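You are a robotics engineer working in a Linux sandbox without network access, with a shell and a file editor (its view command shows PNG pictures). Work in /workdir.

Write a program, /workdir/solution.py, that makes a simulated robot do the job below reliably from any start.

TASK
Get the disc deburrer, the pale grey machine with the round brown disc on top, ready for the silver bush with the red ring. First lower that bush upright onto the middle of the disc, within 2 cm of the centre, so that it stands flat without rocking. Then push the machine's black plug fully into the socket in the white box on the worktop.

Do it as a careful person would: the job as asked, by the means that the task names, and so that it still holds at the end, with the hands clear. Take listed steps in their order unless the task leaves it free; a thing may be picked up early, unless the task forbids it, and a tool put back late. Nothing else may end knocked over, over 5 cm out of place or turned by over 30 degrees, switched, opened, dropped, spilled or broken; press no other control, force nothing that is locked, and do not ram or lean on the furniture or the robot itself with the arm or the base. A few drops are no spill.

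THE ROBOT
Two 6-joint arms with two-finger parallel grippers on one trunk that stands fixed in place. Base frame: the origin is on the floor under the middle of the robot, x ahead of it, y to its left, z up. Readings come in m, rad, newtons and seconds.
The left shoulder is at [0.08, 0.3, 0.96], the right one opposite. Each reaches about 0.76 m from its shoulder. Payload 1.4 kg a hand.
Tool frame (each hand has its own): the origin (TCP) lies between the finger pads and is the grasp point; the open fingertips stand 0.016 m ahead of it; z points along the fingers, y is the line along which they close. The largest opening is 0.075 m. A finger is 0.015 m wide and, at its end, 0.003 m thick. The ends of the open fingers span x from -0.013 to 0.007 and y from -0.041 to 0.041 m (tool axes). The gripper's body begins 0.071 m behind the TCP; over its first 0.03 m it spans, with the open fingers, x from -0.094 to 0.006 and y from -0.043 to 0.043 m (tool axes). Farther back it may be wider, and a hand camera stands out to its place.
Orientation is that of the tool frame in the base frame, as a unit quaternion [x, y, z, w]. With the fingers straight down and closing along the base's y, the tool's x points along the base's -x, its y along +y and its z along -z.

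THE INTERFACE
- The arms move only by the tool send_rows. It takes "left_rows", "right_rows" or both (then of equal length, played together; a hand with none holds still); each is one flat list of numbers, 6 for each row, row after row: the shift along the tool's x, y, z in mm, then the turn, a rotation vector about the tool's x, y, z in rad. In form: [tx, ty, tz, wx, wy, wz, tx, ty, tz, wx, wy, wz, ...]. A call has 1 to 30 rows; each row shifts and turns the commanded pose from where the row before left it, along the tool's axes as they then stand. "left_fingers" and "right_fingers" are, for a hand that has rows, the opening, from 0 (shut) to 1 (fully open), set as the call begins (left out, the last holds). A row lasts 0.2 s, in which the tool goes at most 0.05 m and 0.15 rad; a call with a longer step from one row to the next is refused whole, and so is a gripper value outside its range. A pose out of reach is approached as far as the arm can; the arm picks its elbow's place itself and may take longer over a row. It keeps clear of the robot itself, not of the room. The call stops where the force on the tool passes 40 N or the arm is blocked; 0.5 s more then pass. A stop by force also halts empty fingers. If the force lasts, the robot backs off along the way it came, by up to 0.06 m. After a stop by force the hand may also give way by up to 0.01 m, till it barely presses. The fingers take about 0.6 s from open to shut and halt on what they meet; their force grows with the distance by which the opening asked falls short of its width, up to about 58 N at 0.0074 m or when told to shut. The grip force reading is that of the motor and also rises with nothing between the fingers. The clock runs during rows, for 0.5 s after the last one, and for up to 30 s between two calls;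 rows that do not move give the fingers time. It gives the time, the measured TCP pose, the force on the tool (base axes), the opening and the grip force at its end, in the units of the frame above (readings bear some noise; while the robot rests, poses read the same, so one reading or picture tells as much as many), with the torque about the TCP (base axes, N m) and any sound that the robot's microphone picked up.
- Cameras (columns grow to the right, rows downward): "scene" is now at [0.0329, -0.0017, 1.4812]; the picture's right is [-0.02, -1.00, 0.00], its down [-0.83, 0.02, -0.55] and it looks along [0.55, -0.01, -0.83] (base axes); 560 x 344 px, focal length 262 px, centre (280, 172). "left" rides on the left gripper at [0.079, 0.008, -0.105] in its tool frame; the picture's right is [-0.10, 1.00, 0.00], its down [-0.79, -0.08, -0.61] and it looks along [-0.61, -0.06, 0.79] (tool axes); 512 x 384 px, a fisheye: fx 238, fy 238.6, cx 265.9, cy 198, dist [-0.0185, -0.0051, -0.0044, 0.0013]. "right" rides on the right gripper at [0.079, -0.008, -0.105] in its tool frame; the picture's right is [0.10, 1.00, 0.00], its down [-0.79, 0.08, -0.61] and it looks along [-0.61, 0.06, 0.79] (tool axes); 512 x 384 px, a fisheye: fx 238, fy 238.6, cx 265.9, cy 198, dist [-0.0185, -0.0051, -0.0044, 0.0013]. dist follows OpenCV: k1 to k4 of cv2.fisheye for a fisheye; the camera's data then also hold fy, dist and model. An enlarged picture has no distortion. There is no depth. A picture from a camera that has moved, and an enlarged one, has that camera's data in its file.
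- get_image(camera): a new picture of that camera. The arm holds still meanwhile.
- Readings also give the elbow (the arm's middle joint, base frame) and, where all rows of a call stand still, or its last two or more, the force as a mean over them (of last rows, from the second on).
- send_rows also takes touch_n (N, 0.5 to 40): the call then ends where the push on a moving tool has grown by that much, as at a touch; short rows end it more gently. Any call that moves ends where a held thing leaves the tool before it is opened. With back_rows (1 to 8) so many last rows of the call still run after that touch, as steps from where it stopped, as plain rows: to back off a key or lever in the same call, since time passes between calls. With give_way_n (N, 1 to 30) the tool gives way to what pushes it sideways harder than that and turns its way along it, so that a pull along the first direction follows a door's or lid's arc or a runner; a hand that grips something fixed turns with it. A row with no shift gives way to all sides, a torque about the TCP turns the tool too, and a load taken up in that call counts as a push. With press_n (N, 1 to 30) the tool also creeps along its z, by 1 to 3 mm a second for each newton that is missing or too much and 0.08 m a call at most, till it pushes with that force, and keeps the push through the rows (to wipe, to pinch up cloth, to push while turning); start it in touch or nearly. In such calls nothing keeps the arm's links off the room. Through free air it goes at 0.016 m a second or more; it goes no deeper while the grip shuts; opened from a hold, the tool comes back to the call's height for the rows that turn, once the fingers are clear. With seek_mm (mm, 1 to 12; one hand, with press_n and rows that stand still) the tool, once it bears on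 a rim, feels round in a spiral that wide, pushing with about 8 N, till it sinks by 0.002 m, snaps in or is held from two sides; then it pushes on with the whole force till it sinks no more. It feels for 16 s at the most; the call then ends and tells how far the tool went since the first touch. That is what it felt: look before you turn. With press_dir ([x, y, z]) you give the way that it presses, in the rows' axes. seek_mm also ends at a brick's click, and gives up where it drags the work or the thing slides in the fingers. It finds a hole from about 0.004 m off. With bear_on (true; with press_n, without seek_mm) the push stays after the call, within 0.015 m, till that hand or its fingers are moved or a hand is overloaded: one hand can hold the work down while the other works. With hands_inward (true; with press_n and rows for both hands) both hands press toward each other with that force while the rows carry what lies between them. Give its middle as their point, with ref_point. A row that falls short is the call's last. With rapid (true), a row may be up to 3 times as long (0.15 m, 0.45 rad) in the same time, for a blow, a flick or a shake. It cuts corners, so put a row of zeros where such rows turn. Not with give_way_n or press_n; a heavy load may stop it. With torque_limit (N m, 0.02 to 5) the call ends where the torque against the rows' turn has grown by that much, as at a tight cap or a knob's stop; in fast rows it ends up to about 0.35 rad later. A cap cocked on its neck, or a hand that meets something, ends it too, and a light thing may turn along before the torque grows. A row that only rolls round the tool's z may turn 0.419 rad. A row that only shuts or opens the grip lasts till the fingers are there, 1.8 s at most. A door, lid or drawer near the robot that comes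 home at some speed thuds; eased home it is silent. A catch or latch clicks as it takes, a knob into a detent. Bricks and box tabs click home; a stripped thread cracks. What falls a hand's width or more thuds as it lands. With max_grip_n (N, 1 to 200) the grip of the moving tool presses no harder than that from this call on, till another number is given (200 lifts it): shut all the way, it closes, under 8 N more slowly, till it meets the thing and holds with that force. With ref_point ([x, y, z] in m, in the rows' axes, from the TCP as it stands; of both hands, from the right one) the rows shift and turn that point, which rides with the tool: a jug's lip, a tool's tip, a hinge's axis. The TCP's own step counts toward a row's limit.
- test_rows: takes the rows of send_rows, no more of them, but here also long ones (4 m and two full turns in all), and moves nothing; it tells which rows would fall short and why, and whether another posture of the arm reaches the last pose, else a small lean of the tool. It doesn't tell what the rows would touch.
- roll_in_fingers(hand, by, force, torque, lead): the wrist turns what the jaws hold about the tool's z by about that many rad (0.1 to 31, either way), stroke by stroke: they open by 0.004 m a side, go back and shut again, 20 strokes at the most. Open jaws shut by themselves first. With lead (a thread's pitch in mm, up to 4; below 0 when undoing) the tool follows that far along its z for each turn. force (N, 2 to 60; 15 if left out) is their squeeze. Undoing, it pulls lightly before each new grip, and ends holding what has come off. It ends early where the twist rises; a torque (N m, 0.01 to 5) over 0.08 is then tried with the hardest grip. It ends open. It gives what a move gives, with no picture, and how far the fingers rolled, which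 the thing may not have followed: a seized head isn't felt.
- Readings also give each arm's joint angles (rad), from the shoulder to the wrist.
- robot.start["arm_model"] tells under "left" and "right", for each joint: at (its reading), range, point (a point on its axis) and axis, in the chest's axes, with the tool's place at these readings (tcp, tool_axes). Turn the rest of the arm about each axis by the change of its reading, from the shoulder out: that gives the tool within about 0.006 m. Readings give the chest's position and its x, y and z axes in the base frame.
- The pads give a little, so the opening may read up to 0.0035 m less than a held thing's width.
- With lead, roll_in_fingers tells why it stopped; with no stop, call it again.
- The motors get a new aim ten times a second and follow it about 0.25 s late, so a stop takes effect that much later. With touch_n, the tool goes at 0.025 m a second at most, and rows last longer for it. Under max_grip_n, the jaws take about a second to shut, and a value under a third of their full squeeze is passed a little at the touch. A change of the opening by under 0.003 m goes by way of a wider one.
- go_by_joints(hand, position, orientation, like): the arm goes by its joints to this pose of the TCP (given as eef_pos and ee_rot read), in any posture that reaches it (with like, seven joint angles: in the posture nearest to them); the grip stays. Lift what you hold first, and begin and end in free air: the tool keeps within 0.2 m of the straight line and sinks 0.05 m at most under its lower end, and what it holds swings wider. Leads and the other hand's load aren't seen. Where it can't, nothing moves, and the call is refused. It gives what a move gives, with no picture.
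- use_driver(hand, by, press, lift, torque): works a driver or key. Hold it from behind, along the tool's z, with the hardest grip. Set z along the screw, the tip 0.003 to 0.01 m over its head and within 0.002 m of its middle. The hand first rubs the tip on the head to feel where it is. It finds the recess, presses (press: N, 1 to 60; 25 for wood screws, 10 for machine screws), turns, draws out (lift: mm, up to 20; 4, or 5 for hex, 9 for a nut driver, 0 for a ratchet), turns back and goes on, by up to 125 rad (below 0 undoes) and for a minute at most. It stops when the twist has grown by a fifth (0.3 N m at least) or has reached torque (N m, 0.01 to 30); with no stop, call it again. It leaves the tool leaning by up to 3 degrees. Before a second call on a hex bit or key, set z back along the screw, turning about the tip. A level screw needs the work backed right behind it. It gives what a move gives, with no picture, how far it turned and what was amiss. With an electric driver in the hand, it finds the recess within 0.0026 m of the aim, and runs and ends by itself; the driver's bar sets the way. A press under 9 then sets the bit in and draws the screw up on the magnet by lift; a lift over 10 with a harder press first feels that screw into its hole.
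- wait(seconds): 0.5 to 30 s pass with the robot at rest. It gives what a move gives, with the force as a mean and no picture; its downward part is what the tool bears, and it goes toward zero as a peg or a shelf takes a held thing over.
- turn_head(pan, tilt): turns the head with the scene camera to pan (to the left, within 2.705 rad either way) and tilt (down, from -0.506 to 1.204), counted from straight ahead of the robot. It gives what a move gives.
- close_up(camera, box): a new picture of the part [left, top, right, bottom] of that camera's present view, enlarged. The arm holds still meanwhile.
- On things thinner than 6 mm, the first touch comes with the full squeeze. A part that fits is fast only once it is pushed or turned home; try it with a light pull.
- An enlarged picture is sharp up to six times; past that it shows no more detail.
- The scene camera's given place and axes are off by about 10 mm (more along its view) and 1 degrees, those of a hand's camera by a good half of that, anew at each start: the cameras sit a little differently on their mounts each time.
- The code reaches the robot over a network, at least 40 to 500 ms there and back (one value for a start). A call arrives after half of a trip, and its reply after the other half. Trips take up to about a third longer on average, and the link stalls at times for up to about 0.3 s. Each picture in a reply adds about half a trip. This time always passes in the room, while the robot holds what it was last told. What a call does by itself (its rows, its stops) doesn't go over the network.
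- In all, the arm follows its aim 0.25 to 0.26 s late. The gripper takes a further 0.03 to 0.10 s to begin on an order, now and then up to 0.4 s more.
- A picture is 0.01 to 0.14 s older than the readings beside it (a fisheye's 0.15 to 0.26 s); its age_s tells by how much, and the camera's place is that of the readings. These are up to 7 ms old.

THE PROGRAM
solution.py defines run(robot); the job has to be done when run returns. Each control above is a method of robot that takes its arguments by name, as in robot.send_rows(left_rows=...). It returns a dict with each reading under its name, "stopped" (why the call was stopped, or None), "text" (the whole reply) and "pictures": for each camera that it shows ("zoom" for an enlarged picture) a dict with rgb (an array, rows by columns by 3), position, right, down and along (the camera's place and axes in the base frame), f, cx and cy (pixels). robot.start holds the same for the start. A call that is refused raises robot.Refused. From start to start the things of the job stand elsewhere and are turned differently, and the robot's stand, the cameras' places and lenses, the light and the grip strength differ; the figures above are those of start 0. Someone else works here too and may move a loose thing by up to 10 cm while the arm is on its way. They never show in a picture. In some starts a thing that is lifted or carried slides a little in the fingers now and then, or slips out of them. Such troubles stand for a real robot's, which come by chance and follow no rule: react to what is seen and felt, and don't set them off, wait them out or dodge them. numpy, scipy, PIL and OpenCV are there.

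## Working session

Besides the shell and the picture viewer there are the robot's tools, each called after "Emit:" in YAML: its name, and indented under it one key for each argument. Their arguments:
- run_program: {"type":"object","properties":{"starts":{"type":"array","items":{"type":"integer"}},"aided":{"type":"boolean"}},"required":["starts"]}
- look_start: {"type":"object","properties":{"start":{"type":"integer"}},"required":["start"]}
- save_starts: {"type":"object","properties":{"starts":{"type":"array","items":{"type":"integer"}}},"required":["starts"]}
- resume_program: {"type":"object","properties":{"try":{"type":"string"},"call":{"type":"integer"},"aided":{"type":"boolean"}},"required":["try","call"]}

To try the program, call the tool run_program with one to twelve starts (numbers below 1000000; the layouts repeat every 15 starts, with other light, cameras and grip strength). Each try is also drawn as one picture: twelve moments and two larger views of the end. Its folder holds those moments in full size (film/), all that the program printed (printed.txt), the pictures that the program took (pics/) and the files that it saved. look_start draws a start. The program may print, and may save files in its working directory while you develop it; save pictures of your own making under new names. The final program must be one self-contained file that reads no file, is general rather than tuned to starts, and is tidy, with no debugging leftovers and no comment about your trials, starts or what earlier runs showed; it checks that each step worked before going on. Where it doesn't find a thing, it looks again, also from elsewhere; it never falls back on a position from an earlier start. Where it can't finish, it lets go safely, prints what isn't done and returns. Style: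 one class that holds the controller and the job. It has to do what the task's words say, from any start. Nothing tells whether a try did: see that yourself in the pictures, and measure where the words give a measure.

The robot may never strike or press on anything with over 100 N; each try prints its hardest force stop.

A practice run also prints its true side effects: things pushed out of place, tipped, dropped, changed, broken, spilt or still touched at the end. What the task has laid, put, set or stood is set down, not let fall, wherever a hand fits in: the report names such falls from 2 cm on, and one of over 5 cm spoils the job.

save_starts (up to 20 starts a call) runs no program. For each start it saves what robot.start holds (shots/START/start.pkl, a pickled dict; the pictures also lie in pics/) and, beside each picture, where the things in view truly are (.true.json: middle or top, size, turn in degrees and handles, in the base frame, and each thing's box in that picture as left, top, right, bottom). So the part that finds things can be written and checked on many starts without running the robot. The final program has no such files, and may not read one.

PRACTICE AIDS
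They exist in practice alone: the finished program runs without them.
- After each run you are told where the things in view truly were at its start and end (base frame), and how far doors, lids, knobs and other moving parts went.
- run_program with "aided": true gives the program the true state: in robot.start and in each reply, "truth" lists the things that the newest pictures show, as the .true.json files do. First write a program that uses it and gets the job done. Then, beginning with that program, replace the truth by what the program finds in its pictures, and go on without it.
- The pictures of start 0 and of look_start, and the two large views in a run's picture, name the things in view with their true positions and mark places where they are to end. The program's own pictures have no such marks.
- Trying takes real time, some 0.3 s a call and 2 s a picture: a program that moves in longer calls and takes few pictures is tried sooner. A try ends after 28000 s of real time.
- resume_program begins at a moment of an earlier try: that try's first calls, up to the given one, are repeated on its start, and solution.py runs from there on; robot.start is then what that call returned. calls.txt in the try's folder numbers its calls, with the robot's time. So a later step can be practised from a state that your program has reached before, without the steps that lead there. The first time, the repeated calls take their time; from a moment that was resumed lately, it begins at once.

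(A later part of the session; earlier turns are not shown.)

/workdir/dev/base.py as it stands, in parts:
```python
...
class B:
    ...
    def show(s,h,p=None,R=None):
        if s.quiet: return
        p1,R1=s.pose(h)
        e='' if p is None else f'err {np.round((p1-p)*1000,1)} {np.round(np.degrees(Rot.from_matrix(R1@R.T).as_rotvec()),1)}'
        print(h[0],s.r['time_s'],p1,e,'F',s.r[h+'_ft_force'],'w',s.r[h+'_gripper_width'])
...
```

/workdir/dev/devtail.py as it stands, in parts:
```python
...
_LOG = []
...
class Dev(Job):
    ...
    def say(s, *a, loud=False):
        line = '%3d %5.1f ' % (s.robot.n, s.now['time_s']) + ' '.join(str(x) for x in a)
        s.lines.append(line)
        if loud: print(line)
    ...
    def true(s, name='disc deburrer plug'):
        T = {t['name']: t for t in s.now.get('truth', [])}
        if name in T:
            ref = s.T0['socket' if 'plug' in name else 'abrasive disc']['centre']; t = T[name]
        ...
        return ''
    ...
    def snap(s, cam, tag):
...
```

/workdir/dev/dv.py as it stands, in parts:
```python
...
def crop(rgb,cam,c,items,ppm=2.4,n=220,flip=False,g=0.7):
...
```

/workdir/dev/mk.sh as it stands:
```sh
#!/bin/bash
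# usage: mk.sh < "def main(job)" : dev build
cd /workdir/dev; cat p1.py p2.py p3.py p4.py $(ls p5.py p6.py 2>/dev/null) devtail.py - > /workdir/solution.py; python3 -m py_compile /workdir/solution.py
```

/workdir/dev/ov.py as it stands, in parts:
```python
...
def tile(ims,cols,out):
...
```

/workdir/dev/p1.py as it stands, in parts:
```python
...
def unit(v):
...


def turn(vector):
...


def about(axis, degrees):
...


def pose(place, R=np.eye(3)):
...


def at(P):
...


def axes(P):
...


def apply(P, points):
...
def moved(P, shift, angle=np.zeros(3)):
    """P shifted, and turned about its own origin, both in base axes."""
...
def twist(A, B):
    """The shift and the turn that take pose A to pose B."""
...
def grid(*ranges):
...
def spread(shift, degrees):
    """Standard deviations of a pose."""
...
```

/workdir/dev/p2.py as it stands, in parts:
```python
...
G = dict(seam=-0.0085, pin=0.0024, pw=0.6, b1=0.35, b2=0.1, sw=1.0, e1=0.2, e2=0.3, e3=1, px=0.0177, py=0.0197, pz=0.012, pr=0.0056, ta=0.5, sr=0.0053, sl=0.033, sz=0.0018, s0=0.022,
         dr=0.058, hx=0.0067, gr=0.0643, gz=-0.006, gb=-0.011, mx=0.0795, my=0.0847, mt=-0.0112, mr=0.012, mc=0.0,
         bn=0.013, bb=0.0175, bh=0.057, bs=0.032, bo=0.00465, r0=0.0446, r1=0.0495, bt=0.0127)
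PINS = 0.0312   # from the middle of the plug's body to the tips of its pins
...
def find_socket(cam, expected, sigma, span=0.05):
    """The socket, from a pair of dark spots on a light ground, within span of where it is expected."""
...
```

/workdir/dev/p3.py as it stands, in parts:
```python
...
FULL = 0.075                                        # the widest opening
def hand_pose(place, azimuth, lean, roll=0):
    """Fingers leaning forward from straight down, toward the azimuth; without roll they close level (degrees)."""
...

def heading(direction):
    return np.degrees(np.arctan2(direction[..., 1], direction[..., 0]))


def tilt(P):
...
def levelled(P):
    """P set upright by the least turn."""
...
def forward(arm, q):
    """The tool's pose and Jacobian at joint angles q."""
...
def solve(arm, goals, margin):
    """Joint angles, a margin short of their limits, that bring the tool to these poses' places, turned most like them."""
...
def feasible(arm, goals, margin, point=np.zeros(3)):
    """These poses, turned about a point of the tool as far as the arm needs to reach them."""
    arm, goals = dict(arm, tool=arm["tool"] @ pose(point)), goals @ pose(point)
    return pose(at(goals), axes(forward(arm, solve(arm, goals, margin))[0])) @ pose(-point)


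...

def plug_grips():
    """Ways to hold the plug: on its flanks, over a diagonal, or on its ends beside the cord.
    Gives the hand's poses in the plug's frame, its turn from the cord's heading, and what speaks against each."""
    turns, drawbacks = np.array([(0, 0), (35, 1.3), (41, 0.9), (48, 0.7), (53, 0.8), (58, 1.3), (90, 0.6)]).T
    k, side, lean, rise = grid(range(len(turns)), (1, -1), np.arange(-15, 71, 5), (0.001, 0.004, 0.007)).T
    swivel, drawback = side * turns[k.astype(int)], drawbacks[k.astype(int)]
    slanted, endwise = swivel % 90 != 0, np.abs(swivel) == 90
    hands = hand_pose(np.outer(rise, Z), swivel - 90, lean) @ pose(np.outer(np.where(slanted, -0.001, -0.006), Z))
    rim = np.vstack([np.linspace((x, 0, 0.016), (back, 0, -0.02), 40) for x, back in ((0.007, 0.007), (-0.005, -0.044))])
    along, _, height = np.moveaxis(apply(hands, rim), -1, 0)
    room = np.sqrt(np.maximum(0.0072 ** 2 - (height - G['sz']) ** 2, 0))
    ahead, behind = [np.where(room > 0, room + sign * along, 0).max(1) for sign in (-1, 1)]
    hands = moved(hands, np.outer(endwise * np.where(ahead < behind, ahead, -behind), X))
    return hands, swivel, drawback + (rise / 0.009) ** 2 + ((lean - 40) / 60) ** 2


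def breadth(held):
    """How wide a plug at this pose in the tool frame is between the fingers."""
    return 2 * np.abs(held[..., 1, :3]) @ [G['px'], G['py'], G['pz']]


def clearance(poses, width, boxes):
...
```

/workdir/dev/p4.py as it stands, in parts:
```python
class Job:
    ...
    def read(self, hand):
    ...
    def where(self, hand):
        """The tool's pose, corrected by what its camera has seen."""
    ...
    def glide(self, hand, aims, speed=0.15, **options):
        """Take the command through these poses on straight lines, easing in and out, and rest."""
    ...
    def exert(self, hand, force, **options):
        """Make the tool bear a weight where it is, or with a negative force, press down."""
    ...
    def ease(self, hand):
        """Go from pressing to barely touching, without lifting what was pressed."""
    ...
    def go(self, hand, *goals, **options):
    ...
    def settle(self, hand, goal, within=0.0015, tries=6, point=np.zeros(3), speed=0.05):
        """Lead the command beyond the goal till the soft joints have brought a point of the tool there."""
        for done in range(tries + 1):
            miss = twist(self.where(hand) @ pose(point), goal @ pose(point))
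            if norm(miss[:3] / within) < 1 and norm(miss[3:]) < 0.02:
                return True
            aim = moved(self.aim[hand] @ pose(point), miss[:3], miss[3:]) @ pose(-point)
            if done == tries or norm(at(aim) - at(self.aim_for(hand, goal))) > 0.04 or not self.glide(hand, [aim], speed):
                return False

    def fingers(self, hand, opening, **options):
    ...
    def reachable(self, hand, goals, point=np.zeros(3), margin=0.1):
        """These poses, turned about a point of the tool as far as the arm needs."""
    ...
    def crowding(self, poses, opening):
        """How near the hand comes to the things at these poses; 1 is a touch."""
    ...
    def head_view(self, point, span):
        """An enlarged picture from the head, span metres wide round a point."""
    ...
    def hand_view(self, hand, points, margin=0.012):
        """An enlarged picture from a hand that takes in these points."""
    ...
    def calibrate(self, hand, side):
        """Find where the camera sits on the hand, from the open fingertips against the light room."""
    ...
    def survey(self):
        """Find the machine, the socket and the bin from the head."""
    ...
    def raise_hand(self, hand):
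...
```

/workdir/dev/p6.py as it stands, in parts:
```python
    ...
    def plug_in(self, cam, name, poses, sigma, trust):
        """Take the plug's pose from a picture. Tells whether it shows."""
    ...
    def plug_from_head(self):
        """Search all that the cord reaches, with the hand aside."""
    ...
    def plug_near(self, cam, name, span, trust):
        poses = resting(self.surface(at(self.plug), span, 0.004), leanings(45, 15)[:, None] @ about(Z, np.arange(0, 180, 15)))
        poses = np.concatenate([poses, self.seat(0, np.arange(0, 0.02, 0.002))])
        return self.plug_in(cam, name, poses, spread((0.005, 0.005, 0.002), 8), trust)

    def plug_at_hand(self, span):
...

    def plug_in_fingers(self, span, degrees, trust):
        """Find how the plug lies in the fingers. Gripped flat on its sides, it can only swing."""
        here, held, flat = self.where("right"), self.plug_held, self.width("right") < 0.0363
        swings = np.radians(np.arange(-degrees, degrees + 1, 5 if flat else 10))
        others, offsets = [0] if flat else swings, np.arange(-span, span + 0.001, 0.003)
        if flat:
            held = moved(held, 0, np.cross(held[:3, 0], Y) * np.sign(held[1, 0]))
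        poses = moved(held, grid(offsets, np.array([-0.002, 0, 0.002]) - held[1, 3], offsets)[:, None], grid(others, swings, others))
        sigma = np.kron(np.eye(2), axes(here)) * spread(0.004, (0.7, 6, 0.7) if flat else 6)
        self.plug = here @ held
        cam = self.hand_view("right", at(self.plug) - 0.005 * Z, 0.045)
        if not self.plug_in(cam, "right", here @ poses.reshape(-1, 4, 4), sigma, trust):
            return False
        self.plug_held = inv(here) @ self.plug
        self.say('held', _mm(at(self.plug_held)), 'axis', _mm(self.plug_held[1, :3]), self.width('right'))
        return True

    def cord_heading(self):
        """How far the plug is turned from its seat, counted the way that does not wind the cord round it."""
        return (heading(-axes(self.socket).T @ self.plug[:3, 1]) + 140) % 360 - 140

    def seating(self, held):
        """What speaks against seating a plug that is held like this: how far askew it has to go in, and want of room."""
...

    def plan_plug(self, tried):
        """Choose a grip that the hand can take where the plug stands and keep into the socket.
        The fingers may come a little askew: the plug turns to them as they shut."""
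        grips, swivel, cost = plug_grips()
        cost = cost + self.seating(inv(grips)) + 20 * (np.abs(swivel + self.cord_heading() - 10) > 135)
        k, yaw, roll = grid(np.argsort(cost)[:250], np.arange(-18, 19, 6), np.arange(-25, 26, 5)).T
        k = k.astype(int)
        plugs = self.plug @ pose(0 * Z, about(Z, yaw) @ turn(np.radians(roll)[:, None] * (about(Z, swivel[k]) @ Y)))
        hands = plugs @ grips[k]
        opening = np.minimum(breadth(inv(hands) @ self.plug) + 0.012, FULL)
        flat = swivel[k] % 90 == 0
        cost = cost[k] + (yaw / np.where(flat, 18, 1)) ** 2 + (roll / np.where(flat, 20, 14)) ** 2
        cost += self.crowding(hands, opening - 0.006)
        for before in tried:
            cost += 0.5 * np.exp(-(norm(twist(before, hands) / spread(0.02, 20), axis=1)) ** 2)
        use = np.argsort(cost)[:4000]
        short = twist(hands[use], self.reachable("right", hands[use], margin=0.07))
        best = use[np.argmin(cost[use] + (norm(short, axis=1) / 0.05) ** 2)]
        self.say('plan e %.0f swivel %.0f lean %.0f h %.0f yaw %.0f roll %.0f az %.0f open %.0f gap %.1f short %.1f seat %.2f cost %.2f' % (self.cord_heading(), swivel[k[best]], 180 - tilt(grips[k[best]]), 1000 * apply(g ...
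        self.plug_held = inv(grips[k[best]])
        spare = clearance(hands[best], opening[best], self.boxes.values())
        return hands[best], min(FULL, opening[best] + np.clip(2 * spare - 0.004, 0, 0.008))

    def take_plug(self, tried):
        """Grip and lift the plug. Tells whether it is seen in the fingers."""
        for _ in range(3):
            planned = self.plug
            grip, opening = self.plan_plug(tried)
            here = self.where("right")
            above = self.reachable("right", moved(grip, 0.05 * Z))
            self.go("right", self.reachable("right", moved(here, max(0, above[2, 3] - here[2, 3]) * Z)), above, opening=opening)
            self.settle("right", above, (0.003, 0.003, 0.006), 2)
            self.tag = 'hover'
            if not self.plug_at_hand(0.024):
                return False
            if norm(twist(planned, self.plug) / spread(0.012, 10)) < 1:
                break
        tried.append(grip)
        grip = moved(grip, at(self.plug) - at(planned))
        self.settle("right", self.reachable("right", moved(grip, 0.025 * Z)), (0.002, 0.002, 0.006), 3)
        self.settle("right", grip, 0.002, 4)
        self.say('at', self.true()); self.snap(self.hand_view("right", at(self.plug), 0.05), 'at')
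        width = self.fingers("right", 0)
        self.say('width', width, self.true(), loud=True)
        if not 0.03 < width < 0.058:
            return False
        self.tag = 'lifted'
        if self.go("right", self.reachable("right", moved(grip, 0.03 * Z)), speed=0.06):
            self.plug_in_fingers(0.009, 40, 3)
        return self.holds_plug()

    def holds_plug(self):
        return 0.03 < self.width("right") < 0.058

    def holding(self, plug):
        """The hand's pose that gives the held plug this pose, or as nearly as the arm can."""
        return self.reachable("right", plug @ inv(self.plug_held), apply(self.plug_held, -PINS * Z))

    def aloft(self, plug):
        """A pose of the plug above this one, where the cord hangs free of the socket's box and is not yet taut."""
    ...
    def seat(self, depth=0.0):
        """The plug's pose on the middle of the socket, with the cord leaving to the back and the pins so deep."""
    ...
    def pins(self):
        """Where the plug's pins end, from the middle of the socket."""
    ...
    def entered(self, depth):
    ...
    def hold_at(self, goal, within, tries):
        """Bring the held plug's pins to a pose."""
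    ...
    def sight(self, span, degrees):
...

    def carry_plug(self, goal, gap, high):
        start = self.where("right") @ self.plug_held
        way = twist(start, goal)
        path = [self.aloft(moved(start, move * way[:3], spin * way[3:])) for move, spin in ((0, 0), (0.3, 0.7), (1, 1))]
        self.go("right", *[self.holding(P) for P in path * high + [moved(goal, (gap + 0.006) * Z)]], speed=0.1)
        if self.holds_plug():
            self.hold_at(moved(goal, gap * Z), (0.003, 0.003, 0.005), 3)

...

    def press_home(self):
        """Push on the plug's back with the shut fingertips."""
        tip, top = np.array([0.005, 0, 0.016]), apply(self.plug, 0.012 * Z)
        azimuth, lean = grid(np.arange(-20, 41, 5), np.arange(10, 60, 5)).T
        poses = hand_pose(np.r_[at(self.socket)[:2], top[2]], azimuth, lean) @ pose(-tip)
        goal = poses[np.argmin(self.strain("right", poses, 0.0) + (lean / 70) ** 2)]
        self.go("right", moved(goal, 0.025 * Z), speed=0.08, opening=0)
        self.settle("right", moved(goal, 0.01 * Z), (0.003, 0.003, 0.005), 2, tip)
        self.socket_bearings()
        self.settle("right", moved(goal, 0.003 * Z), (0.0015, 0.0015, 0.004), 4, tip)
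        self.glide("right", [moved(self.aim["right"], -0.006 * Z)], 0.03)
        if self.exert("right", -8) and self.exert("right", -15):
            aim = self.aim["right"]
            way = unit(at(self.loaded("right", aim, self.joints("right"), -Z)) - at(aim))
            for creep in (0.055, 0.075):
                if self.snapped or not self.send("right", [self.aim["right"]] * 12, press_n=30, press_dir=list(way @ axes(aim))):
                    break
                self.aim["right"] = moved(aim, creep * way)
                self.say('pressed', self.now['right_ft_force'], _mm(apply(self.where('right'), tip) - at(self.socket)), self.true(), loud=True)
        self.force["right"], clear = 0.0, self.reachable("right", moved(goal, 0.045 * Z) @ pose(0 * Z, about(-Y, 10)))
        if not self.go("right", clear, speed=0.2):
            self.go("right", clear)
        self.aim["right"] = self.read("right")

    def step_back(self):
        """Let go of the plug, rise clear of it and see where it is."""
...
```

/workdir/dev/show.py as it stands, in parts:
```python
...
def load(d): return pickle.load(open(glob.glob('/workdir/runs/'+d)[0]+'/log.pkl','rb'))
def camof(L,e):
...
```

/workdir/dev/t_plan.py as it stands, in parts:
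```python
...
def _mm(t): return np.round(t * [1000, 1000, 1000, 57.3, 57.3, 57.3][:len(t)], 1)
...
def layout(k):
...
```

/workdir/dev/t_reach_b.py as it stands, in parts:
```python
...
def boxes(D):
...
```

```bash
cd /workdir/dev; python3 - <<'E'
s=open('p3.py').read()
a=s.index('def plug_grips('); b=s.index('def breadth(')
s=s[:a]+'''def plug_grips():
    """Ways to hold the plug: on its flanks, over a diagonal, or on its ends, before or beyond the cord.
    Gives the hand's poses in the plug's frame, its turn from the cord's heading, and what speaks against each."""
    kinds = np.array([(0, 0, 0), (35, 0, 1.3), (41, 0, 0.9), (48, 0, 0.7), (53, 0, 0.8), (58, 0, 1.3), (90, 1, 0.2), (90, -1, 0.3)])
    k, side, lean, rise = grid(range(len(kinds)), (1, -1), np.arange(-15, 71, 5), (-0.002, 0.001, 0.004, 0.007)).T
    swivel, beside, drawback = kinds[k.astype(int)].T
    depth = np.where(swivel % 90, -0.001, -0.006)
    hands = hand_pose(np.outer(rise, Z), side * swivel - 90, lean) @ pose(np.outer(depth, Z))
    z, share = grid(np.linspace(0.016, -0.024, 41), np.linspace(0, 1, 21)).T
    breadths = 0.012 + 1.08 * (0.016 - z)
    pad = apply(hands, np.stack([0.007 - share * breadths, 0 * z, z], 1))
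    room = np.sqrt(np.maximum(0.0072 ** 2 - (pad[..., 2] - G['sz']) ** 2, 0))
    shift = -np.outer(beside * np.where(room > 0, room + beside[:, None] * pad[..., 0], 0).max(1), X)
    covered = (np.abs(pad + shift[:, None]) < [G['px'], G['py'], G['pz']]).all(-1) @ breadths * 50
    return moved(hands, shift), side * swivel, drawback + 70 / (covered + 1) + (rise / 0.012) ** 2 + ((lean - 40) / 60) ** 2


'''+s[b:]
s=s.replace('''    return pose(at(goals), axes(forward(arm, solve(arm, goals, margin))[0])) @ pose(-point)''','''    nearest = forward(arm, solve(arm, goals, margin))[0]
    miss = at(goals) - at(nearest)
    return moved(nearest, miss * (norm(miss, axis=-1, keepdims=True) < 0.003)) @ pose(-point)''')
open('p3.py','w').write(s)
s=open('p6.py').read()
s=s.replace("heading(-hands[best, :3, 1]) - 90","(heading(hands[best, :3, 1]) + 90) % 360 - 180")
open('p6.py','w').write(s)
E
export OMP_NUM_THREADS=1; python3 t_plan.py; python3 - <<'E'
exec(open('/workdir/dev/t_plan.py').read().split("if __name__=='__main__':\n  for")[0])
job,e=layout(8); arm=job.arm['right']
for roll in (-10,10):
  H=hand_pose(at(job.plug),132,10,roll); q=solve(arm,H,0.07); print(q,_mm(twist(H,forward(arm,q)[0])))
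print(job.fault['right'],at(job.plug))
g,s,c=plug_grips()
for i in np.where((s==90))[0]:
    if round(180-tilt(g[i]))%20==0: print(round(180-tilt(g[i])),_mm(apply(g[i],0.016*Z)),round(c[i],2))
E
```

```text
 0 plan e -91 swivel 90 lean 40 h -4 yaw 12 roll -10 az 10 open 61 gap -2.2 short 0.0 seat 0.13 cost 2.37 [-21.7   0.    8.6]
 1 plan e -99 swivel 53 lean 30 h -6 yaw 0 roll -25 az -46 open 70 gap -5.3 short 0.3 seat 0.68 cost 8.63 [-0.4  0.3  7.9]
 2 plan e -55 swivel 90 lean 40 h -7 yaw 0 roll 0 az 34 open 51 gap 14.1 short 0.0 seat 0.21 cost 0.79 [-22.    0.    5.6]
 3 plan e -65 swivel 90 lean 40 h -4 yaw 0 roll -5 az 24 open 53 gap 10.2 short 0.0 seat 0.13 cost 0.99 [-21.7   0.    8.6]
 4 plan e -1 swivel 0 lean 35 h -7 yaw 0 roll -5 az -2 open 49 gap 5.3 short 0.0 seat 0.20 cost 0.62 [-0.   3.4  5.9]
 5 plan e 141 swivel -0 lean 30 h -5 yaw -12 roll 20 az 129 open 60 gap 0.1 short 25.3 seat 0.18 cost 2.59 [-0.   3.   9.2]
 6 plan e 64 swivel -0 lean 50 h -5 yaw 0 roll 0 az 63 open 47 gap 9.1 short 0.0 seat 0.19 cost 0.47 [-0.   4.6  4.9]
 7 plan e -78 swivel 90 lean 40 h -7 yaw 0 roll 0 az 11 open 51 gap 17.5 short 0.0 seat 0.21 cost 0.92 [15.4  0.   5.6]
 8 plan e 137 swivel 0 lean 10 h -6 yaw -6 roll 10 az 132 open 55 gap 2.9 short 1.2 seat 0.09 cost 1.49 [-0.   1.   9.9]
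 9 plan e -117 swivel 90 lean 35 h -7 yaw 6 roll -10 az -21 open 58 gap 4.6 short 0.0 seat 0.67 cost 2.08 [14.5  0.   5.9]
10 plan e 24 swivel 0 lean 40 h -7 yaw 0 roll 0 az 25 open 47 gap 16.5 short 0.0 seat 0.20 cost 0.39 [-0.   3.9  5.6]
11 plan e 122 swivel -53 lean 50 h -6 yaw 0 roll 5 az 68 open 67 gap 5.7 short 1.2 seat 0.56 cost 2.03 [0.6 0.5 4.6]
12 plan e 6 swivel 0 lean 40 h -7 yaw 0 roll -5 az 5 open 49 gap 9.0 short 0.0 seat 0.20 cost 0.52 [-0.   3.9  5.6]
13 plan e -87 swivel 58 lean 35 h -8 yaw 0 roll -25 az -29 open 69 gap -0.1 short 0.1 seat 0.25 cost 6.03 [-0.5  0.3  4.8]
14 plan e 193 swivel -90 lean 10 h -6 yaw 0 roll 10 az 104 open 55 gap 1.7 short 0.0 seat 0.18 cost 1.79 [-13.    0.    9.9]
2.152763843536377
[ 0.3   1.04  0.52  1.42  1.35 -1.99] [-0.1 -0.  -0.   0.9 -3.9 -0.9]
[ 0.35  1.04  0.52  1.42  1.49 -1.96] [ -0.3  -0.1  -0.1   6.6 -21.    0.8]
[ 0.01  0.    0.    0.08 -0.01 -0.    0.01  0.01  0.01] [ 0.58 -0.14  0.92]
0 [-30.5   0.  -12. ] 1.13
0 [-27.3   0.   -9. ] 1.1
0 [-24.   0.  -6.] 1.21
0 [-20.8   0.   -3. ] 1.45
20 [-18.7   0.  -11.4] 0.66
20 [-17.2   0.   -8.4] 0.66
20 [-15.6   0.   -5.4] 0.8
20 [-14.    0.   -2.4] 1.06
40 [-12.1   0.   -9.7] 0.52
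40 [-11.7   0.   -6.7] 0.53
40 [-11.4   0.   -3.7] 0.68
40 [-11.    0.   -0.7] 0.98
60 [-8.9  0.  -7. ] 0.64
60 [-9.5  0.  -4. ] 0.68
60 [-9.5  0.  -1. ] 0.84
60 [-8.2  0.   2. ] 1.09
0 [ 14.2   0.  -12. ] 1.04
0 [14.2  0.  -9. ] 1.05
0 [14.2  0.  -6. ] 1.21
0 [14.2  0.  -3. ] 1.51
20 [ 19.9   0.  -11.4] 0.72
20 [18.8  0.  -8.4] 0.72
20 [17.7  0.  -5.4] 0.86
20 [16.6  0.  -2.4] 1.13
40 [28.2  0.  -9.7] 0.68
40 [25.6  0.  -6.7] 0.68
40 [23.1  0.  -3.7] 0.78
40 [20.6  0.  -0.7] 1.03
60 [43.2  0.  -7. ] 1.0
60 [38.4  0.  -4. ] 0.88
60 [33.2  0.  -1. ] 0.97
60 [28.  0.  2.] 1.21
```

```bash
cd /workdir/dev; python3 - <<'E'
s=open('p6.py').read()
a=s.index('    def plan_plug('); b=s.index('    def take_plug(')
s=s[:a]+'''    def plan_plug(self, tried):
        """Choose a grip that the hand can take where the plug stands and keep into the socket, and an opening.
        The fingers may come a little askew: the plug turns to them as they shut."""
        grips, swivel, cost = plug_grips()
        cost += self.seating(inv(grips))
        k, yaw, roll = grid(range(len(grips)), np.arange(-18, 19, 6), np.arange(-25, 26, 5)).T
        flat = swivel[k] % 90 == 0
        cost = cost[k] + (yaw / np.where(flat, 18, 1)) ** 2 + (roll / np.where(flat, 20, 14)) ** 2
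        use = (cost < 16) & (np.abs(self.cord_heading() + swivel[k] + yaw - 12) < 130)
        grips, cost, swivel, yaw, roll = grips[k[use]], cost[use], swivel[k[use]], yaw[use], roll[use]
        hands = self.plug @ pose(0 * Z, about(Z, yaw) @ turn(np.radians(roll)[:, None] * (about(Z, swivel) @ Y))) @ grips
        opening = np.minimum(breadth(inv(hands) @ self.plug) + 0.012, FULL)
        short = norm(twist(hands, self.reachable("right", hands, margin=0.07)), axis=1)
        cost += (short / 0.04) ** 2
        for before in tried:
            cost += 0.5 * np.exp(-(norm(twist(before, hands) / spread(0.02, 20), axis=1)) ** 2)
        use = np.argsort(cost)[:5000]
        best = use[np.argmin(cost[use] + self.crowding(hands[use], opening[use] - 0.006))]
        self.say('plan e %.0f swivel %.0f lean %.0f h %.0f yaw %.0f roll %.0f az %.0f open %.0f gap %.1f short %.1f seat %.2f cost %.2f' % (self.cord_heading(), swivel[best], 180 - tilt(grips[best]), 1000 * apply(grips[best], 0.016 * Z)[2], yaw[best], roll[best], (heading(hands[best, :3, 1]) + 90) % 360 - 180, opening[best] * 1000, 1000 * clearance(hands[best], opening[best], self.boxes.values()), np.degrees(short[best]), self.seating(inv(grips[best])[None])[0], cost[best]), _mm(at(grips[best])), len(cost), loud=True)
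        self.plug_held = inv(grips[best])
        spare = clearance(hands[best], opening[best], self.boxes.values())
        return hands[best], min(FULL, opening[best] + np.clip(2 * spare - 0.004, 0, 0.008))

'''+s[b:]
open('p6.py','w').write(s)
E
export OMP_NUM_THREADS=1; python3 t_plan.py
```

```text
 0 plan e -91 swivel 90 lean 40 h -4 yaw 12 roll -10 az 10 open 61 gap -2.2 short 0.0 seat 0.13 cost 1.51 [-21.7   0.    8.6] 25147
 1 plan e -99 swivel 90 lean 50 h -2 yaw 6 roll 0 az -3 open 55 gap 6.1 short 0.0 seat 2.54 cost 3.51 [14.8  0.   7.9] 22158
 2 plan e -55 swivel 90 lean 40 h -7 yaw 0 roll 0 az 34 open 51 gap 14.1 short 0.0 seat 0.21 cost 0.74 [-22.    0.    5.6] 29012
 3 plan e -65 swivel 90 lean 40 h -4 yaw 0 roll -5 az 24 open 53 gap 10.2 short 0.0 seat 0.13 cost 0.87 [-21.7   0.    8.6] 28233
 4 plan e -1 swivel -0 lean 35 h -7 yaw 0 roll -5 az -2 open 49 gap 5.3 short 0.0 seat 0.20 cost 0.43 [-0.   3.4  5.9] 36849
 5 plan e 141 swivel -58 lean 60 h -1 yaw 0 roll 20 az 83 open 69 gap -8.8 short 2.9 seat 2.30 cost 7.88 [0.7 0.5 7.5] 14022
 6 plan e 64 swivel 0 lean 50 h -5 yaw 0 roll 0 az 63 open 47 gap 9.1 short 0.0 seat 0.19 cost 0.37 [-0.   4.6  4.9] 27345
 7 plan e -78 swivel 90 lean 40 h -7 yaw 0 roll 0 az 11 open 51 gap 17.5 short 0.0 seat 0.21 cost 0.89 [15.4  0.   5.6] 25904
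 8 plan e 137 swivel -0 lean 10 h -6 yaw -6 roll 10 az 132 open 55 gap 2.9 short 1.2 seat 0.09 cost 1.28 [-0.   1.   9.9] 18433
 9 plan e -117 swivel 90 lean 35 h -7 yaw 6 roll -10 az -21 open 58 gap 4.6 short 0.0 seat 0.67 cost 1.68 [14.5  0.   5.9] 20923
10 plan e 24 swivel -0 lean 40 h -7 yaw 0 roll 0 az 25 open 47 gap 16.5 short 0.0 seat 0.20 cost 0.36 [-0.   3.9  5.6] 38250
11 plan e 122 swivel -53 lean 50 h -6 yaw 0 roll 5 az 68 open 67 gap 5.7 short 1.2 seat 0.56 cost 2.04 [0.6 0.5 4.6] 22126
12 plan e 6 swivel 0 lean 40 h -7 yaw 0 roll -5 az 5 open 49 gap 9.0 short 0.0 seat 0.20 cost 0.42 [-0.   3.9  5.6] 36849
13 plan e -87 swivel 90 lean 45 h -6 yaw 0 roll 0 az 3 open 51 gap 10.6 short 0.0 seat 2.70 cost 3.24 [-22.2   0.    5.2] 23634
14 plan e 193 swivel -90 lean 10 h -6 yaw 0 roll 10 az 104 open 55 gap 1.7 short 0.0 seat 0.18 cost 1.32 [-13.    0.    9.9] 9786
1.170198678970337
```

```bash
cd /workdir/dev; python3 - <<'E'
s=open('p6.py').read()
s=s.replace("self.seat(0, np.arange(0, 0.02, 0.002))","self.seat(np.arange(0, 0.02, 0.002))")
s=s.replace('''    def cord_heading(self):
        """How far the plug is turned from its seat, counted the way that does not wind the cord round it."""
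        return (heading(-axes(self.socket).T @ self.plug[:3, 1]) + 140) % 360 - 140
''','''    def cord_heading(self, plug):
        """How far a plug is turned from its seat, counted the way that does not wind the cord round it."""
        return (heading(-axes(self.socket).T @ plug[:3, 1]) + 140) % 360 - 140
''').replace("self.cord_heading()","self.cord_heading(self.plug)")
s=s.replace('''        cost += (short / 0.04) ** 2
''','''        cost += (short / 0.04) ** 2 + 0.2 * norm(twist(self.where("right"), hands)[:, 3:], axis=1)
''')
a=s.index('    def plug_in_fingers('); b=s.index('    def cord_heading(')
s=s[:a]+'''    def plug_in_fingers(self, span, degrees, trust):
        """Find how the plug lies in the fingers. Gripped flat on two faces, it can only swing."""
        here, held = self.where("right"), self.plug_held
        k = np.argmax(np.abs(held[1, :2]))
        flat = abs(self.width("right") - 2 * (G['px'], G['py'])[k]) < 0.0009
        swings = np.radians(np.arange(-degrees, degrees + 1, 5 if flat else 10))
        others, offsets = [0] if flat else swings, np.arange(-span, span + 0.001, 0.003)
        if flat:
            held = moved(held, 0, np.cross(held[:3, k], Y) * np.sign(held[1, k]))
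        poses = moved(held, grid(offsets, np.array([-0.002, 0, 0.002]) - held[1, 3], offsets)[:, None], grid(others, swings, others))
        sigma = np.kron(np.eye(2), axes(here)) * spread(0.004, (0.7, 6, 0.7) if flat else 6)
        self.plug = here @ held
        cam = self.hand_view("right", at(self.plug) - 0.005 * Z, 0.045)
        if not self.plug_in(cam, "right", here @ poses.reshape(-1, 4, 4), sigma, trust):
            return False
        self.say('held', _mm(twist(self.plug_held, inv(here) @ self.plug)), self.width('right'))
        self.plug_held = inv(here) @ self.plug
        return True

'''+s[b:]
a=s.index('    def take_plug('); b=s.index('    def holds_plug(')
s=s[:a]+'''    def take_plug(self, tried):
        """Grip and lift the plug. Tells whether the fingers hold it."""
        grip, opening = self.plan_plug(tried)
        for _ in range(3):
            here, before = self.where("right"), grip
            self.go("right", *self.reachable("right", np.array([moved(here, max(0, grip[2, 3] + 0.05 - here[2, 3]) * Z),
                                                                raised(grip, 0.05)])), opening=opening)
            self.settle("right", self.reachable("right", raised(grip, 0.05)), (0.003, 0.003, 0.006), 2)
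            self.tag = 'hover'
            if not self.plug_at_hand(0.024):
                return False
            grip, opening = self.plan_plug(tried)
            if norm(twist(before, grip) / spread(0.02, 20)) < 1:
                break
        tried.append(grip)
        self.fingers("right", opening)
        self.settle("right", self.reachable("right", raised(grip, 0.025), margin=0.07), (0.002, 0.002, 0.004), 3)
        self.plug_stood = self.plug
        self.tag = 'low'
        if not self.plug_at_hand(0.008) or norm(twist(self.plug_stood, self.plug) / spread(0.01, 15)) > 1:
            return False
        grip = self.reachable("right", moved(grip, at(self.plug) - at(self.plug_stood)), margin=0.05)
        self.settle("right", raised(grip, 0.01), (0.002, 0.002, 0.004), 2)
        self.settle("right", grip, 0.002, 4)
        self.say('at', self.true()); self.snap(self.hand_view("right", at(self.plug), 0.05), 'at')
        width = self.fingers("right", 0)
        self.say('width %.1f for %.1f' % (1000 * width, 1000 * breadth(self.plug_held)), self.true(), loud=True)
        if not self.holds_plug():
            return False
        self.tag = 'lifted'
        if self.go("right", self.reachable("right", moved(grip, 0.03 * Z), margin=0.05), speed=0.06):
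            self.plug_in_fingers(0.009, 30, 3)
        return self.holds_plug()

'''+s[b:]
a=s.index('    def carry_plug('); b=s.index('    def press_home(')
s=s[:a]+'''    def carry_plug(self, goal, gap):
        """Take the held plug up, round and across, and down to a gap above a pose."""
        start = self.where("right") @ self.plug_held
        share, spin = np.linspace(0, 1, 4), self.cord_heading(goal) - self.cord_heading(start)
        path = pose(at(start) + np.outer(share ** 2, at(goal) - at(start)), about(Z, share * spin) @ axes(levelled(start)))
        self.go("right", *[self.holding(self.aloft(P)) for P in path], self.holding(moved(goal, (gap + 0.008) * Z)), speed=0.1)
        if self.holds_plug():
            self.hold_at(moved(goal, gap * Z), (0.003, 0.003, 0.005), 3)

    def put_plug(self):
        """Put the held plug into the socket, or else back where it stood."""
        cost = self.seating(self.plug_held[None])[0]
        self.say('seating %.2f' % cost, loud=True)
        if cost < 8:
            self.carry_plug(self.seat(), 0.008)
            self.tag = 'over'
            if self.sight(0.006, 20) and self.insert(self.seat()):
                return
        if self.holds_plug():
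            self.carry_plug(self.plug_stood, 0.01)
            self.hold_at(moved(self.plug_stood, 0.002 * Z), (0.004, 0.004, 0.003), 3)
            self.say('stand', self.true(), loud=True)

    def insert(self, goal):
        """Feel for the holes, each time allowing for where the pins came down before. Tells whether they are in."""
        allowance = 0 * X
        for _ in range(5):
            self.hold_at(moved(goal, allowance + 0.005 * Z), (0.0015, 0.0015, 0.003), 4)
            self.tag = 'aim'
            if not self.sight(0.003, 10):
                return False
            self.hold_at(moved(goal, allowance + 0.003 * Z), (0.001, 0.0008, 0.003), 5)
            self.say('aimed', _mm(apply(self.where('right') @ self.plug_held, -PINS * Z) - at(self.socket)), self.true(), loud=True)
            self.snap(self.head_view(at(self.socket) + 0.02 * Z, 0.15), 'aimed'); _LOG[-1].update(plug=self.where('right') @ self.plug_held, hand=self.where('right'), width=self.width('right'))
            self.glide("right", [moved(self.aim["right"], -0.005 * Z)], 0.02)
            self.exert("right", -9, speed=0.05)
            self.ease("right")
            self.tag = 'pushed'
            if not self.sight(0.003, 10):
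                return False
            self.say('pushed', _mm(self.pins()), self.true(), loud=True)
            tips, eye = apply(self.plug, -PINS * Z), at(self.where("right") @ self.mount["right"])
            landed = eye + (tips - eye) * (self.socket[2, 3] - eye[2]) / (tips - eye)[2] - at(self.socket)
            if self.entered(0.002) and landed @ unit(tips - eye) < -0.005:
                self.exert("right", -17, speed=0.05)
                self.ease("right")
                return True
            allowance = np.clip(allowance - 0.7 * landed, -0.006, 0.006)
            self.exert("right", 0)
            self.glide("right", [moved(self.aim["right"], 0.006 * Z)], 0.03)
        return False

'''+s[b:]
s=s.replace('''        return self.reachable("right", plug @ inv(self.plug_held), apply(self.plug_held, -PINS * Z))''','''        return self.reachable("right", plug @ inv(self.plug_held), apply(self.plug_held, -PINS * Z), 0.08)''')
open('p6.py','w').write(s)
s=open('p3.py').read()
a=s.index('def heading(')
s=s[:a]+'''def raised(hand, way):
    """A hand's pose moved upward in the plane of its pads."""
    return moved(hand, way * unit(Z - hand[:3, 1] * hand[2, 1]))


'''+s[a:]
open('p3.py','w').write(s)
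s=open('p4.py').read()
s=s.replace('''            aim = moved(self.aim[hand] @ pose(point), miss[:3], miss[3:]) @ pose(-point)''','''            miss[2] *= 0.75 if miss[2] < 0 else 1
            aim = moved(self.aim[hand] @ pose(point), miss[:3], miss[3:]) @ pose(-point)''')
open('p4.py','w').write(s)
E
cat > exp11.py <<'E'
def main(job):
    job.survey(); job.raise_hand("right"); job.calibrate("right", -1); job.plug_from_head()
    if job.take_plug([]):
        job.put_plug()
    job.step_back()
E
bash mk.sh < exp11.py
```

```text
(no output)
```

Emit:
run_program:
  starts: [3]
  aided: true

```text
start 3: the program ran to its end; ended at 49 s after 30 calls; force stops 0; side effects: none; picture: runs/034_start3/film.png
truly, at the start (base frame, m): red-ringed short bush middle [0.515, 0.207, 0.899], turned -164.0 degrees; abrasive disc middle [0.597, 0.05, 0.961], turned to 0.0 degrees (shut 0.0, open 360.0); disc deburrer plug middle [0.651, -0.085, 0.891], turned 25.0 degrees; socket middle [0.557, -0.097, 0.898], turned 90.0 degrees; reject bin middle [0.64, 0.31, 0.915], turned 90.0 degrees; suction head middle [0.595, -0.48, 0.89], turned 90.0 degrees; vent button middle [0.595, -0.48, 0.922], slid to -0.0 (shut 0.0, open 0.003); disc deburrer cord middle [0.653, -0.094, 0.887]; black nest plate middle [0.499, -0.687, 0.8], turned 90.0 degrees
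truly, at the end (base frame, m): red-ringed short bush middle [0.515, 0.207, 0.899], turned -164.0 degrees; abrasive disc middle [0.597, 0.05, 0.961], turned to 0.0 degrees (shut 0.0, open 360.0); disc deburrer plug middle [0.651, -0.085, 0.891], turned 25.0 degrees; socket middle [0.557, -0.097, 0.898], turned 90.0 degrees; reject bin middle [0.64, 0.31, 0.915], turned 90.0 degrees; disc deburrer cord middle [0.653, -0.094, 0.887]; suction head middle [0.595, -0.48, 0.89], turned 90.0 degrees; machined bush middle [0.8, -0.092, 0.902], turned 90.0 degrees; finished part carrier middle [0.8, -0.06, 0.876], turned 90.0 degrees; square cover plate middle [0.876, -0.26, 0.871], turned 86.0 degrees; machined bush middle [0.868, -0.092, 0.902], turned 90.0 degrees; square cover plate middle [0.878, -0.365, 0.871], turned 91.0 degrees
truly, parts that move: abrasive disc turns from 0 (shut) to 360 (open) degrees: 0 at the start, 0 to 0 on the way, 0 at the end; vent button slides from 0 (shut) to 3 (open) mm: -0 at the start, -0 to -0 on the way, -0 at the end
 12  12.8 plan e -62 swivel 90 lean 50 h -5 yaw -6 roll 0 az 21 open 55 gap 3.5 short 0.0 seat 0.39 cost 1.15 [-22.5   0.    4.9] 26029
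 16  23.5 plan e -67 swivel 90 lean 50 h -5 yaw -6 roll -5 az 16 open 57 gap 3.6 short 0.0 seat 0.61 cost 1.37 [-22.5   0.    4.9] 24904
 23  37.7 open TRUE [ 94.  12. -18.] yaw 25.0 tilt 0
```

```bash
cd /workdir/dev; cat ../runs/034_start3/lines.txt | cut -c1-190; python3 show.py 320 '034_start3@4:12'
```

```text
 10  12.8 bearings right True 0.64 1.00 [ -9.2 -20.8  18.3   0.4  -4.3  -0.9]
 11  12.8 plug head 0.77 0.84 w34 [ 93.2  10.9 -16.5] yaw 22 tilt 3 TRUE [ 94.  12. -18.] yaw 25.0 tilt 0
 12  12.8 plug head2 0.71 0.80 w27 [ 95.   11.6 -18.1] yaw 26 tilt 6 TRUE [ 94.  12. -18.] yaw 25.0 tilt 0
 12  12.8 plan e -62 swivel 90 lean 50 h -5 yaw -6 roll 0 az 21 open 55 gap 3.5 short 0.0 seat 0.39 cost 1.15 [-22.5   0.    4.9] 26029
 14  23.5 settle right True 1 [ 0.2 -1.2 -0.9  0.   0.3 -0. ] lead [ 1.9  4.5 -1.7  0.  -0.2  0. ]
 15  23.5 bearings right True 0.75 1.00 [-6.1 -1.6 -7.4 -0.1  0.2 -0.2]
 16  23.5 plug hover 0.65 0.67 w12 [ 93.8   9.2 -17.5] yaw 22 tilt 7 TRUE [ 94.  12. -18.] yaw 25.0 tilt 0
 16  23.5 plan e -67 swivel 90 lean 50 h -5 yaw -6 roll -5 az 16 open 57 gap 3.6 short 0.0 seat 0.61 cost 1.37 [-22.5   0.    4.9] 24904
 20  34.0 settle right True 3 [ 0.6  0.9  0.5  0.1 -0.1 -0. ] lead [-2.5  1.2 -8.4 -0.6  0.7  0.2]
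 21  34.0 bearings right True 0.60 1.00 [ 0.3 -0.9  0.4  0.1 -0.3 -0.2]
 22  34.0 plug low 0.68 0.10 w0 [ 91.8   7.6 -18.5] yaw 20 tilt 2 TRUE [ 94.  12. -18.] yaw 25.0 tilt 0
 23  37.7 open TRUE [ 94.  12. -18.] yaw 25.0 tilt 0
 25  41.0 bearings right True 0.75 1.00 [ 5.7  5.5 11.   1.3 -2.4 -0.1]
 26  41.0 plug left 0.39 0.38 w-2 [110.7  17.1 -15.8] yaw 15 tilt 16 TRUE [ 94.  12. -18.] yaw 25.0 tilt 0
 28  46.5 bearings right True 0.63 1.00 [-11.4   2.9 -18.8   0.2   3.7   0.2]
 29  46.5 plug head 0.76 0.84 w34 [ 93.2  10.9 -16.5] yaw 22 tilt 3 TRUE [ 94.  12. -18.] yaw 25.0 tilt 0
 30  46.5 plug head2 0.68 0.86 w27 [ 94.5  10.9 -17.3] yaw 26 tilt 5 TRUE [ 94.  12. -18.] yaw 25.0 tilt 0
```

View /workdir/dev/t.png

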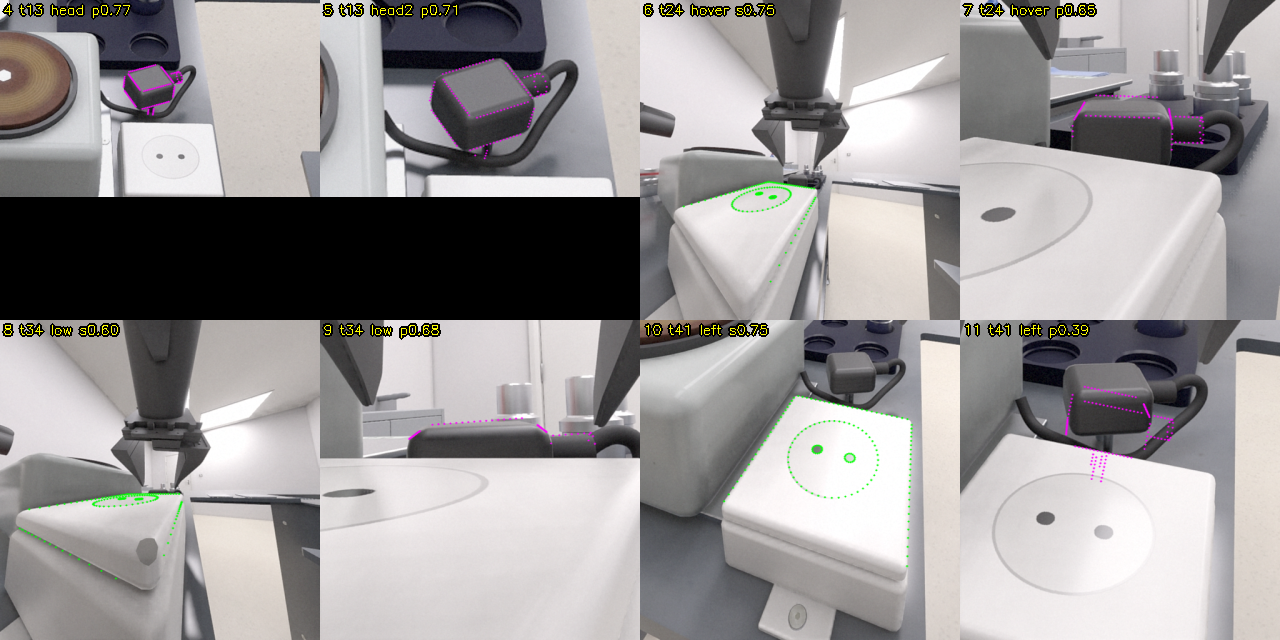

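```bash
cd /workdir/dev; cat > t_dbg.py <<'E'
exec(open('/workdir/dev/show.py').read().split("if __name__")[0])
L=load('034_start3'); st=L['state']
for e in L['log']: print(e['pic'],e['fn'],e['tag'], None if not e['out'] else round(e['out']['score'],2))
es=[e for e in L['log'] if e['pic']==11][0]; cam=camof(L,es)
P=st['plug']
ims=[crop(L['pics'][11],cam,at(P),[(plug_outline,P,(255,0,255)),(socket_outline,st['socket'],(0,255,0))],ppm=3.5,n=600,flip=True)]
es=[e for e in L['log'] if e['pic']==10][0]; cam=camof(L,es)
ims+=[crop(L['pics'][10],cam,at(es['out']['pose']),[(socket_outline,es['out']['pose'],(0,255,0))],ppm=4.5,n=600,flip=True)]
print(np.sqrt(np.diag(inv(es['out']['info'])))*[1000,1000,1000,57,57,57], twist(st['socket'],es['out']['pose'])*[1000,1000,1000,57,57,57])
tile(ims,2,'/workdir/dev/t.png')
E
python3 t_dbg.py
```

```text
0 find_socket  0.6
1 find_socket  0.82
2 find_machine  0.8
3 find_socket aside 0.64
4 find_plug head 0.77
5 find_plug head2 0.71
6 find_socket hover 0.75
7 find_plug hover 0.65
8 find_socket low 0.6
9 find_plug low 0.68
10 find_socket left 0.75
11 find_plug left 0.39
12 find_socket aside 0.63
13 find_plug head 0.76
14 find_plug head2 0.68
[0.26 0.1  0.3  0.34 0.24 0.21] [ -9.09  -7.38 -10.97  -1.15   2.47   0.21]
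```

View /workdir/dev/t.png

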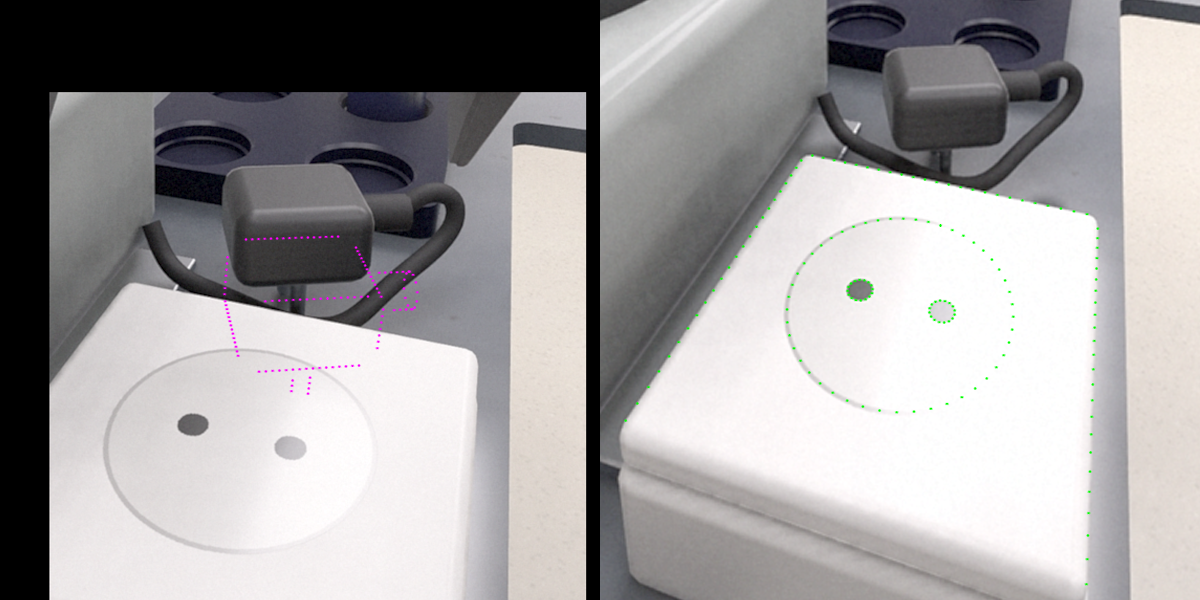

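```bash
cd /workdir/dev; cat > t_dbg.py <<'E'
exec(open('/workdir/dev/show.py').read().split("if __name__")[0])
L=load('034_start3'); st=L['state']; k=[1000,1000,1000,57,57,57]
es=[e for e in L['log'] if e['pic']==11][0]; cam=camof(L,es); cam['screens']=[]
f=find_socket(cam,st['socket'],spread(0.02,4),0.05); print(f['score'],twist(st['socket'],f['pose'])*k)
print('plug',at(st['plug'])-at(st['socket']), 'table',st['table'], at(st['socket']))
e10=[e for e in L['log'] if e['pic']==10][0]; c10=camof(L,e10)
print('cam pos in socket frame',apply(inv(e10['out']['pose']),at(c10['pose'])),apply(inv(f['pose']),at(cam['pose'])))
print(es['args'][3][:3,3]-at(st['socket']))
P=f['pose']@inv(st['socket'])@st['plug']
ims=[crop(L['pics'][11],cam,at(P),[(plug_outline,P,(255,0,255)),(socket_outline,st['socket'],(0,255,0))],ppm=3.5,n=600,flip=True)]
tile(ims,1,'/workdir/dev/t.png')
E
python3 t_dbg.py; tail -12 ../runs/034_start3/calls.txt | cut -c1-150
```

```text
0.7782898102430164 [10.63  4.17 15.25  1.18 -2.1   0.12]
plug [ 0.09  0.01 -0.01] table 0.8732845459845797 [ 0.55 -0.12  0.91]
cam pos in socket frame [-0.12 -0.03  0.13] [-0.13 -0.03  0.12]
[ 0.09  0.01 -0.01]
19 32.8 s send_rows
20 34.0 s send_rows
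21 34.3 s close_up
22 35.0 s close_up
23 37.7 s send_rows
24 41.0 s send_rows
25 41.2 s close_up
26 42.0 s close_up
27 46.5 s send_rows
28 46.8 s close_up
29 47.5 s close_up
30 48.8 s close_up
```

View /workdir/dev/t.png

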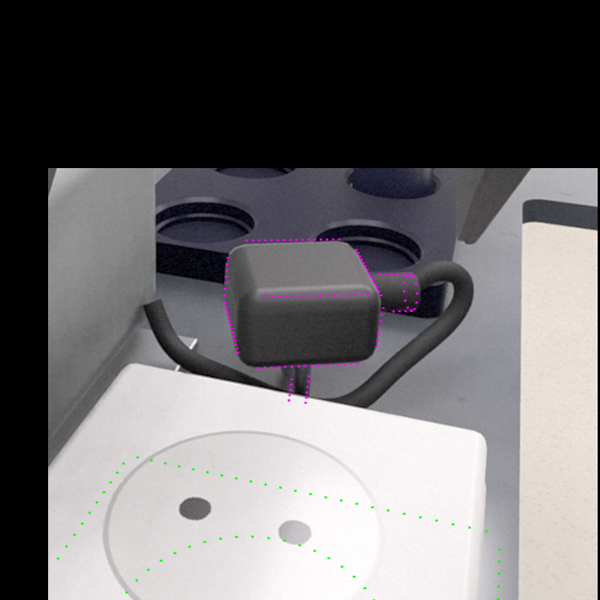

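```bash
cd /workdir/dev; cat > t_dbg.py <<'E'
exec(open('/workdir/dev/show.py').read().split("if __name__")[0])
for d in sys.argv[1:]:
  L=load(d); st=L['state']; mv=st['moves']; out=[]
  for e in L['log']:
    if e['fn']!='find_socket' or L['pics'][e['pic']].shape[0]==344: continue
    m=[m for m in mv if m[7]<=e['t']+1e-6][-1]
    P=m[3]@pose(st['lens_shift']['right'])@st['mount']['right']
    out.append('%s %.1f'%(e['tag'],norm(at(P)-at(e['cam']['pose']))*1000))
  print(d,out)
L=load('034_start3')
for m in L['state']['moves'][-4:]: print(m[7],m[4],twist(m[2],m[1])*[1000,1000,1000,57,57,57])
E
python3 t_dbg.py 034_start3 024_start12 024_start6 024_start13 028_start11
```

```text
034_start3 ['aside 1.1', 'hover 1.2', 'low 1.0', 'left 1.7', 'aside 1.7']
024_start12 ['aside 1.3', 'hover 0.8', 'over 0.5', 'aim 0.7', 'pushed 0.5', 'aim 0.5', 'pushed 0.7', 'left 0.6', 'left 0.5', 'left 0.4']
024_start6 ['aside 1.3', 'hover 1.7', 'over 1.2', 'aim 2.3', 'pushed 1.4', 'left 0.7', 'left 0.8', 'left 0.6', 'left 0.4', 'left 0.7']
024_start13 ['aside 1.0', 'hover 0.6', 'over 5.5', 'left 0.6', 'aside 1.2', 'hover 1.3', 'over 1.6', 'aim 1.3', 'pushed 1.4', 'aim 1.1', 'pushed 1.4', 'aim 1.3', 'pushed 0.9', 'aim 1.1', 'pushed 1.5', 'aim 1.3', 'pushed 1.2', 'left 10.1', 'hover 10.0', 'left 1.6', 'hover 0.9', 'over 1.1', 'aim 1.1', 'pushed 0.8', 'left 0.8', 'left 0.9', 'left 1.4', 'aside 3.4', 'hover 0.8', 'left 0.6', 'left 0.7', 'left 1.3', 'left 0.4', 'left 0.2']
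028_start11 ['aside 1.4', 'hover 2.1']
34.0 [0.32 0.77 1.26 0.2  1.52 0.1 ] [-2.48  1.16 -8.39 -0.59  0.71  0.18]
37.7 [0.32 0.77 1.26 0.2  1.53 0.1 ] [-2.08  1.56 -7.49 -0.42  0.68  0.39]
41.0 [0.39 0.91 0.54 1.19 1.67 0.16] [-0.83  1.86  0.94 -0.06 -0.25 -0.15]
46.5 [-0.02  0.29  1.51  0.9   1.03 -0.65] [ 3.03 -0.9  13.06  0.03 -1.78  0.27]
```

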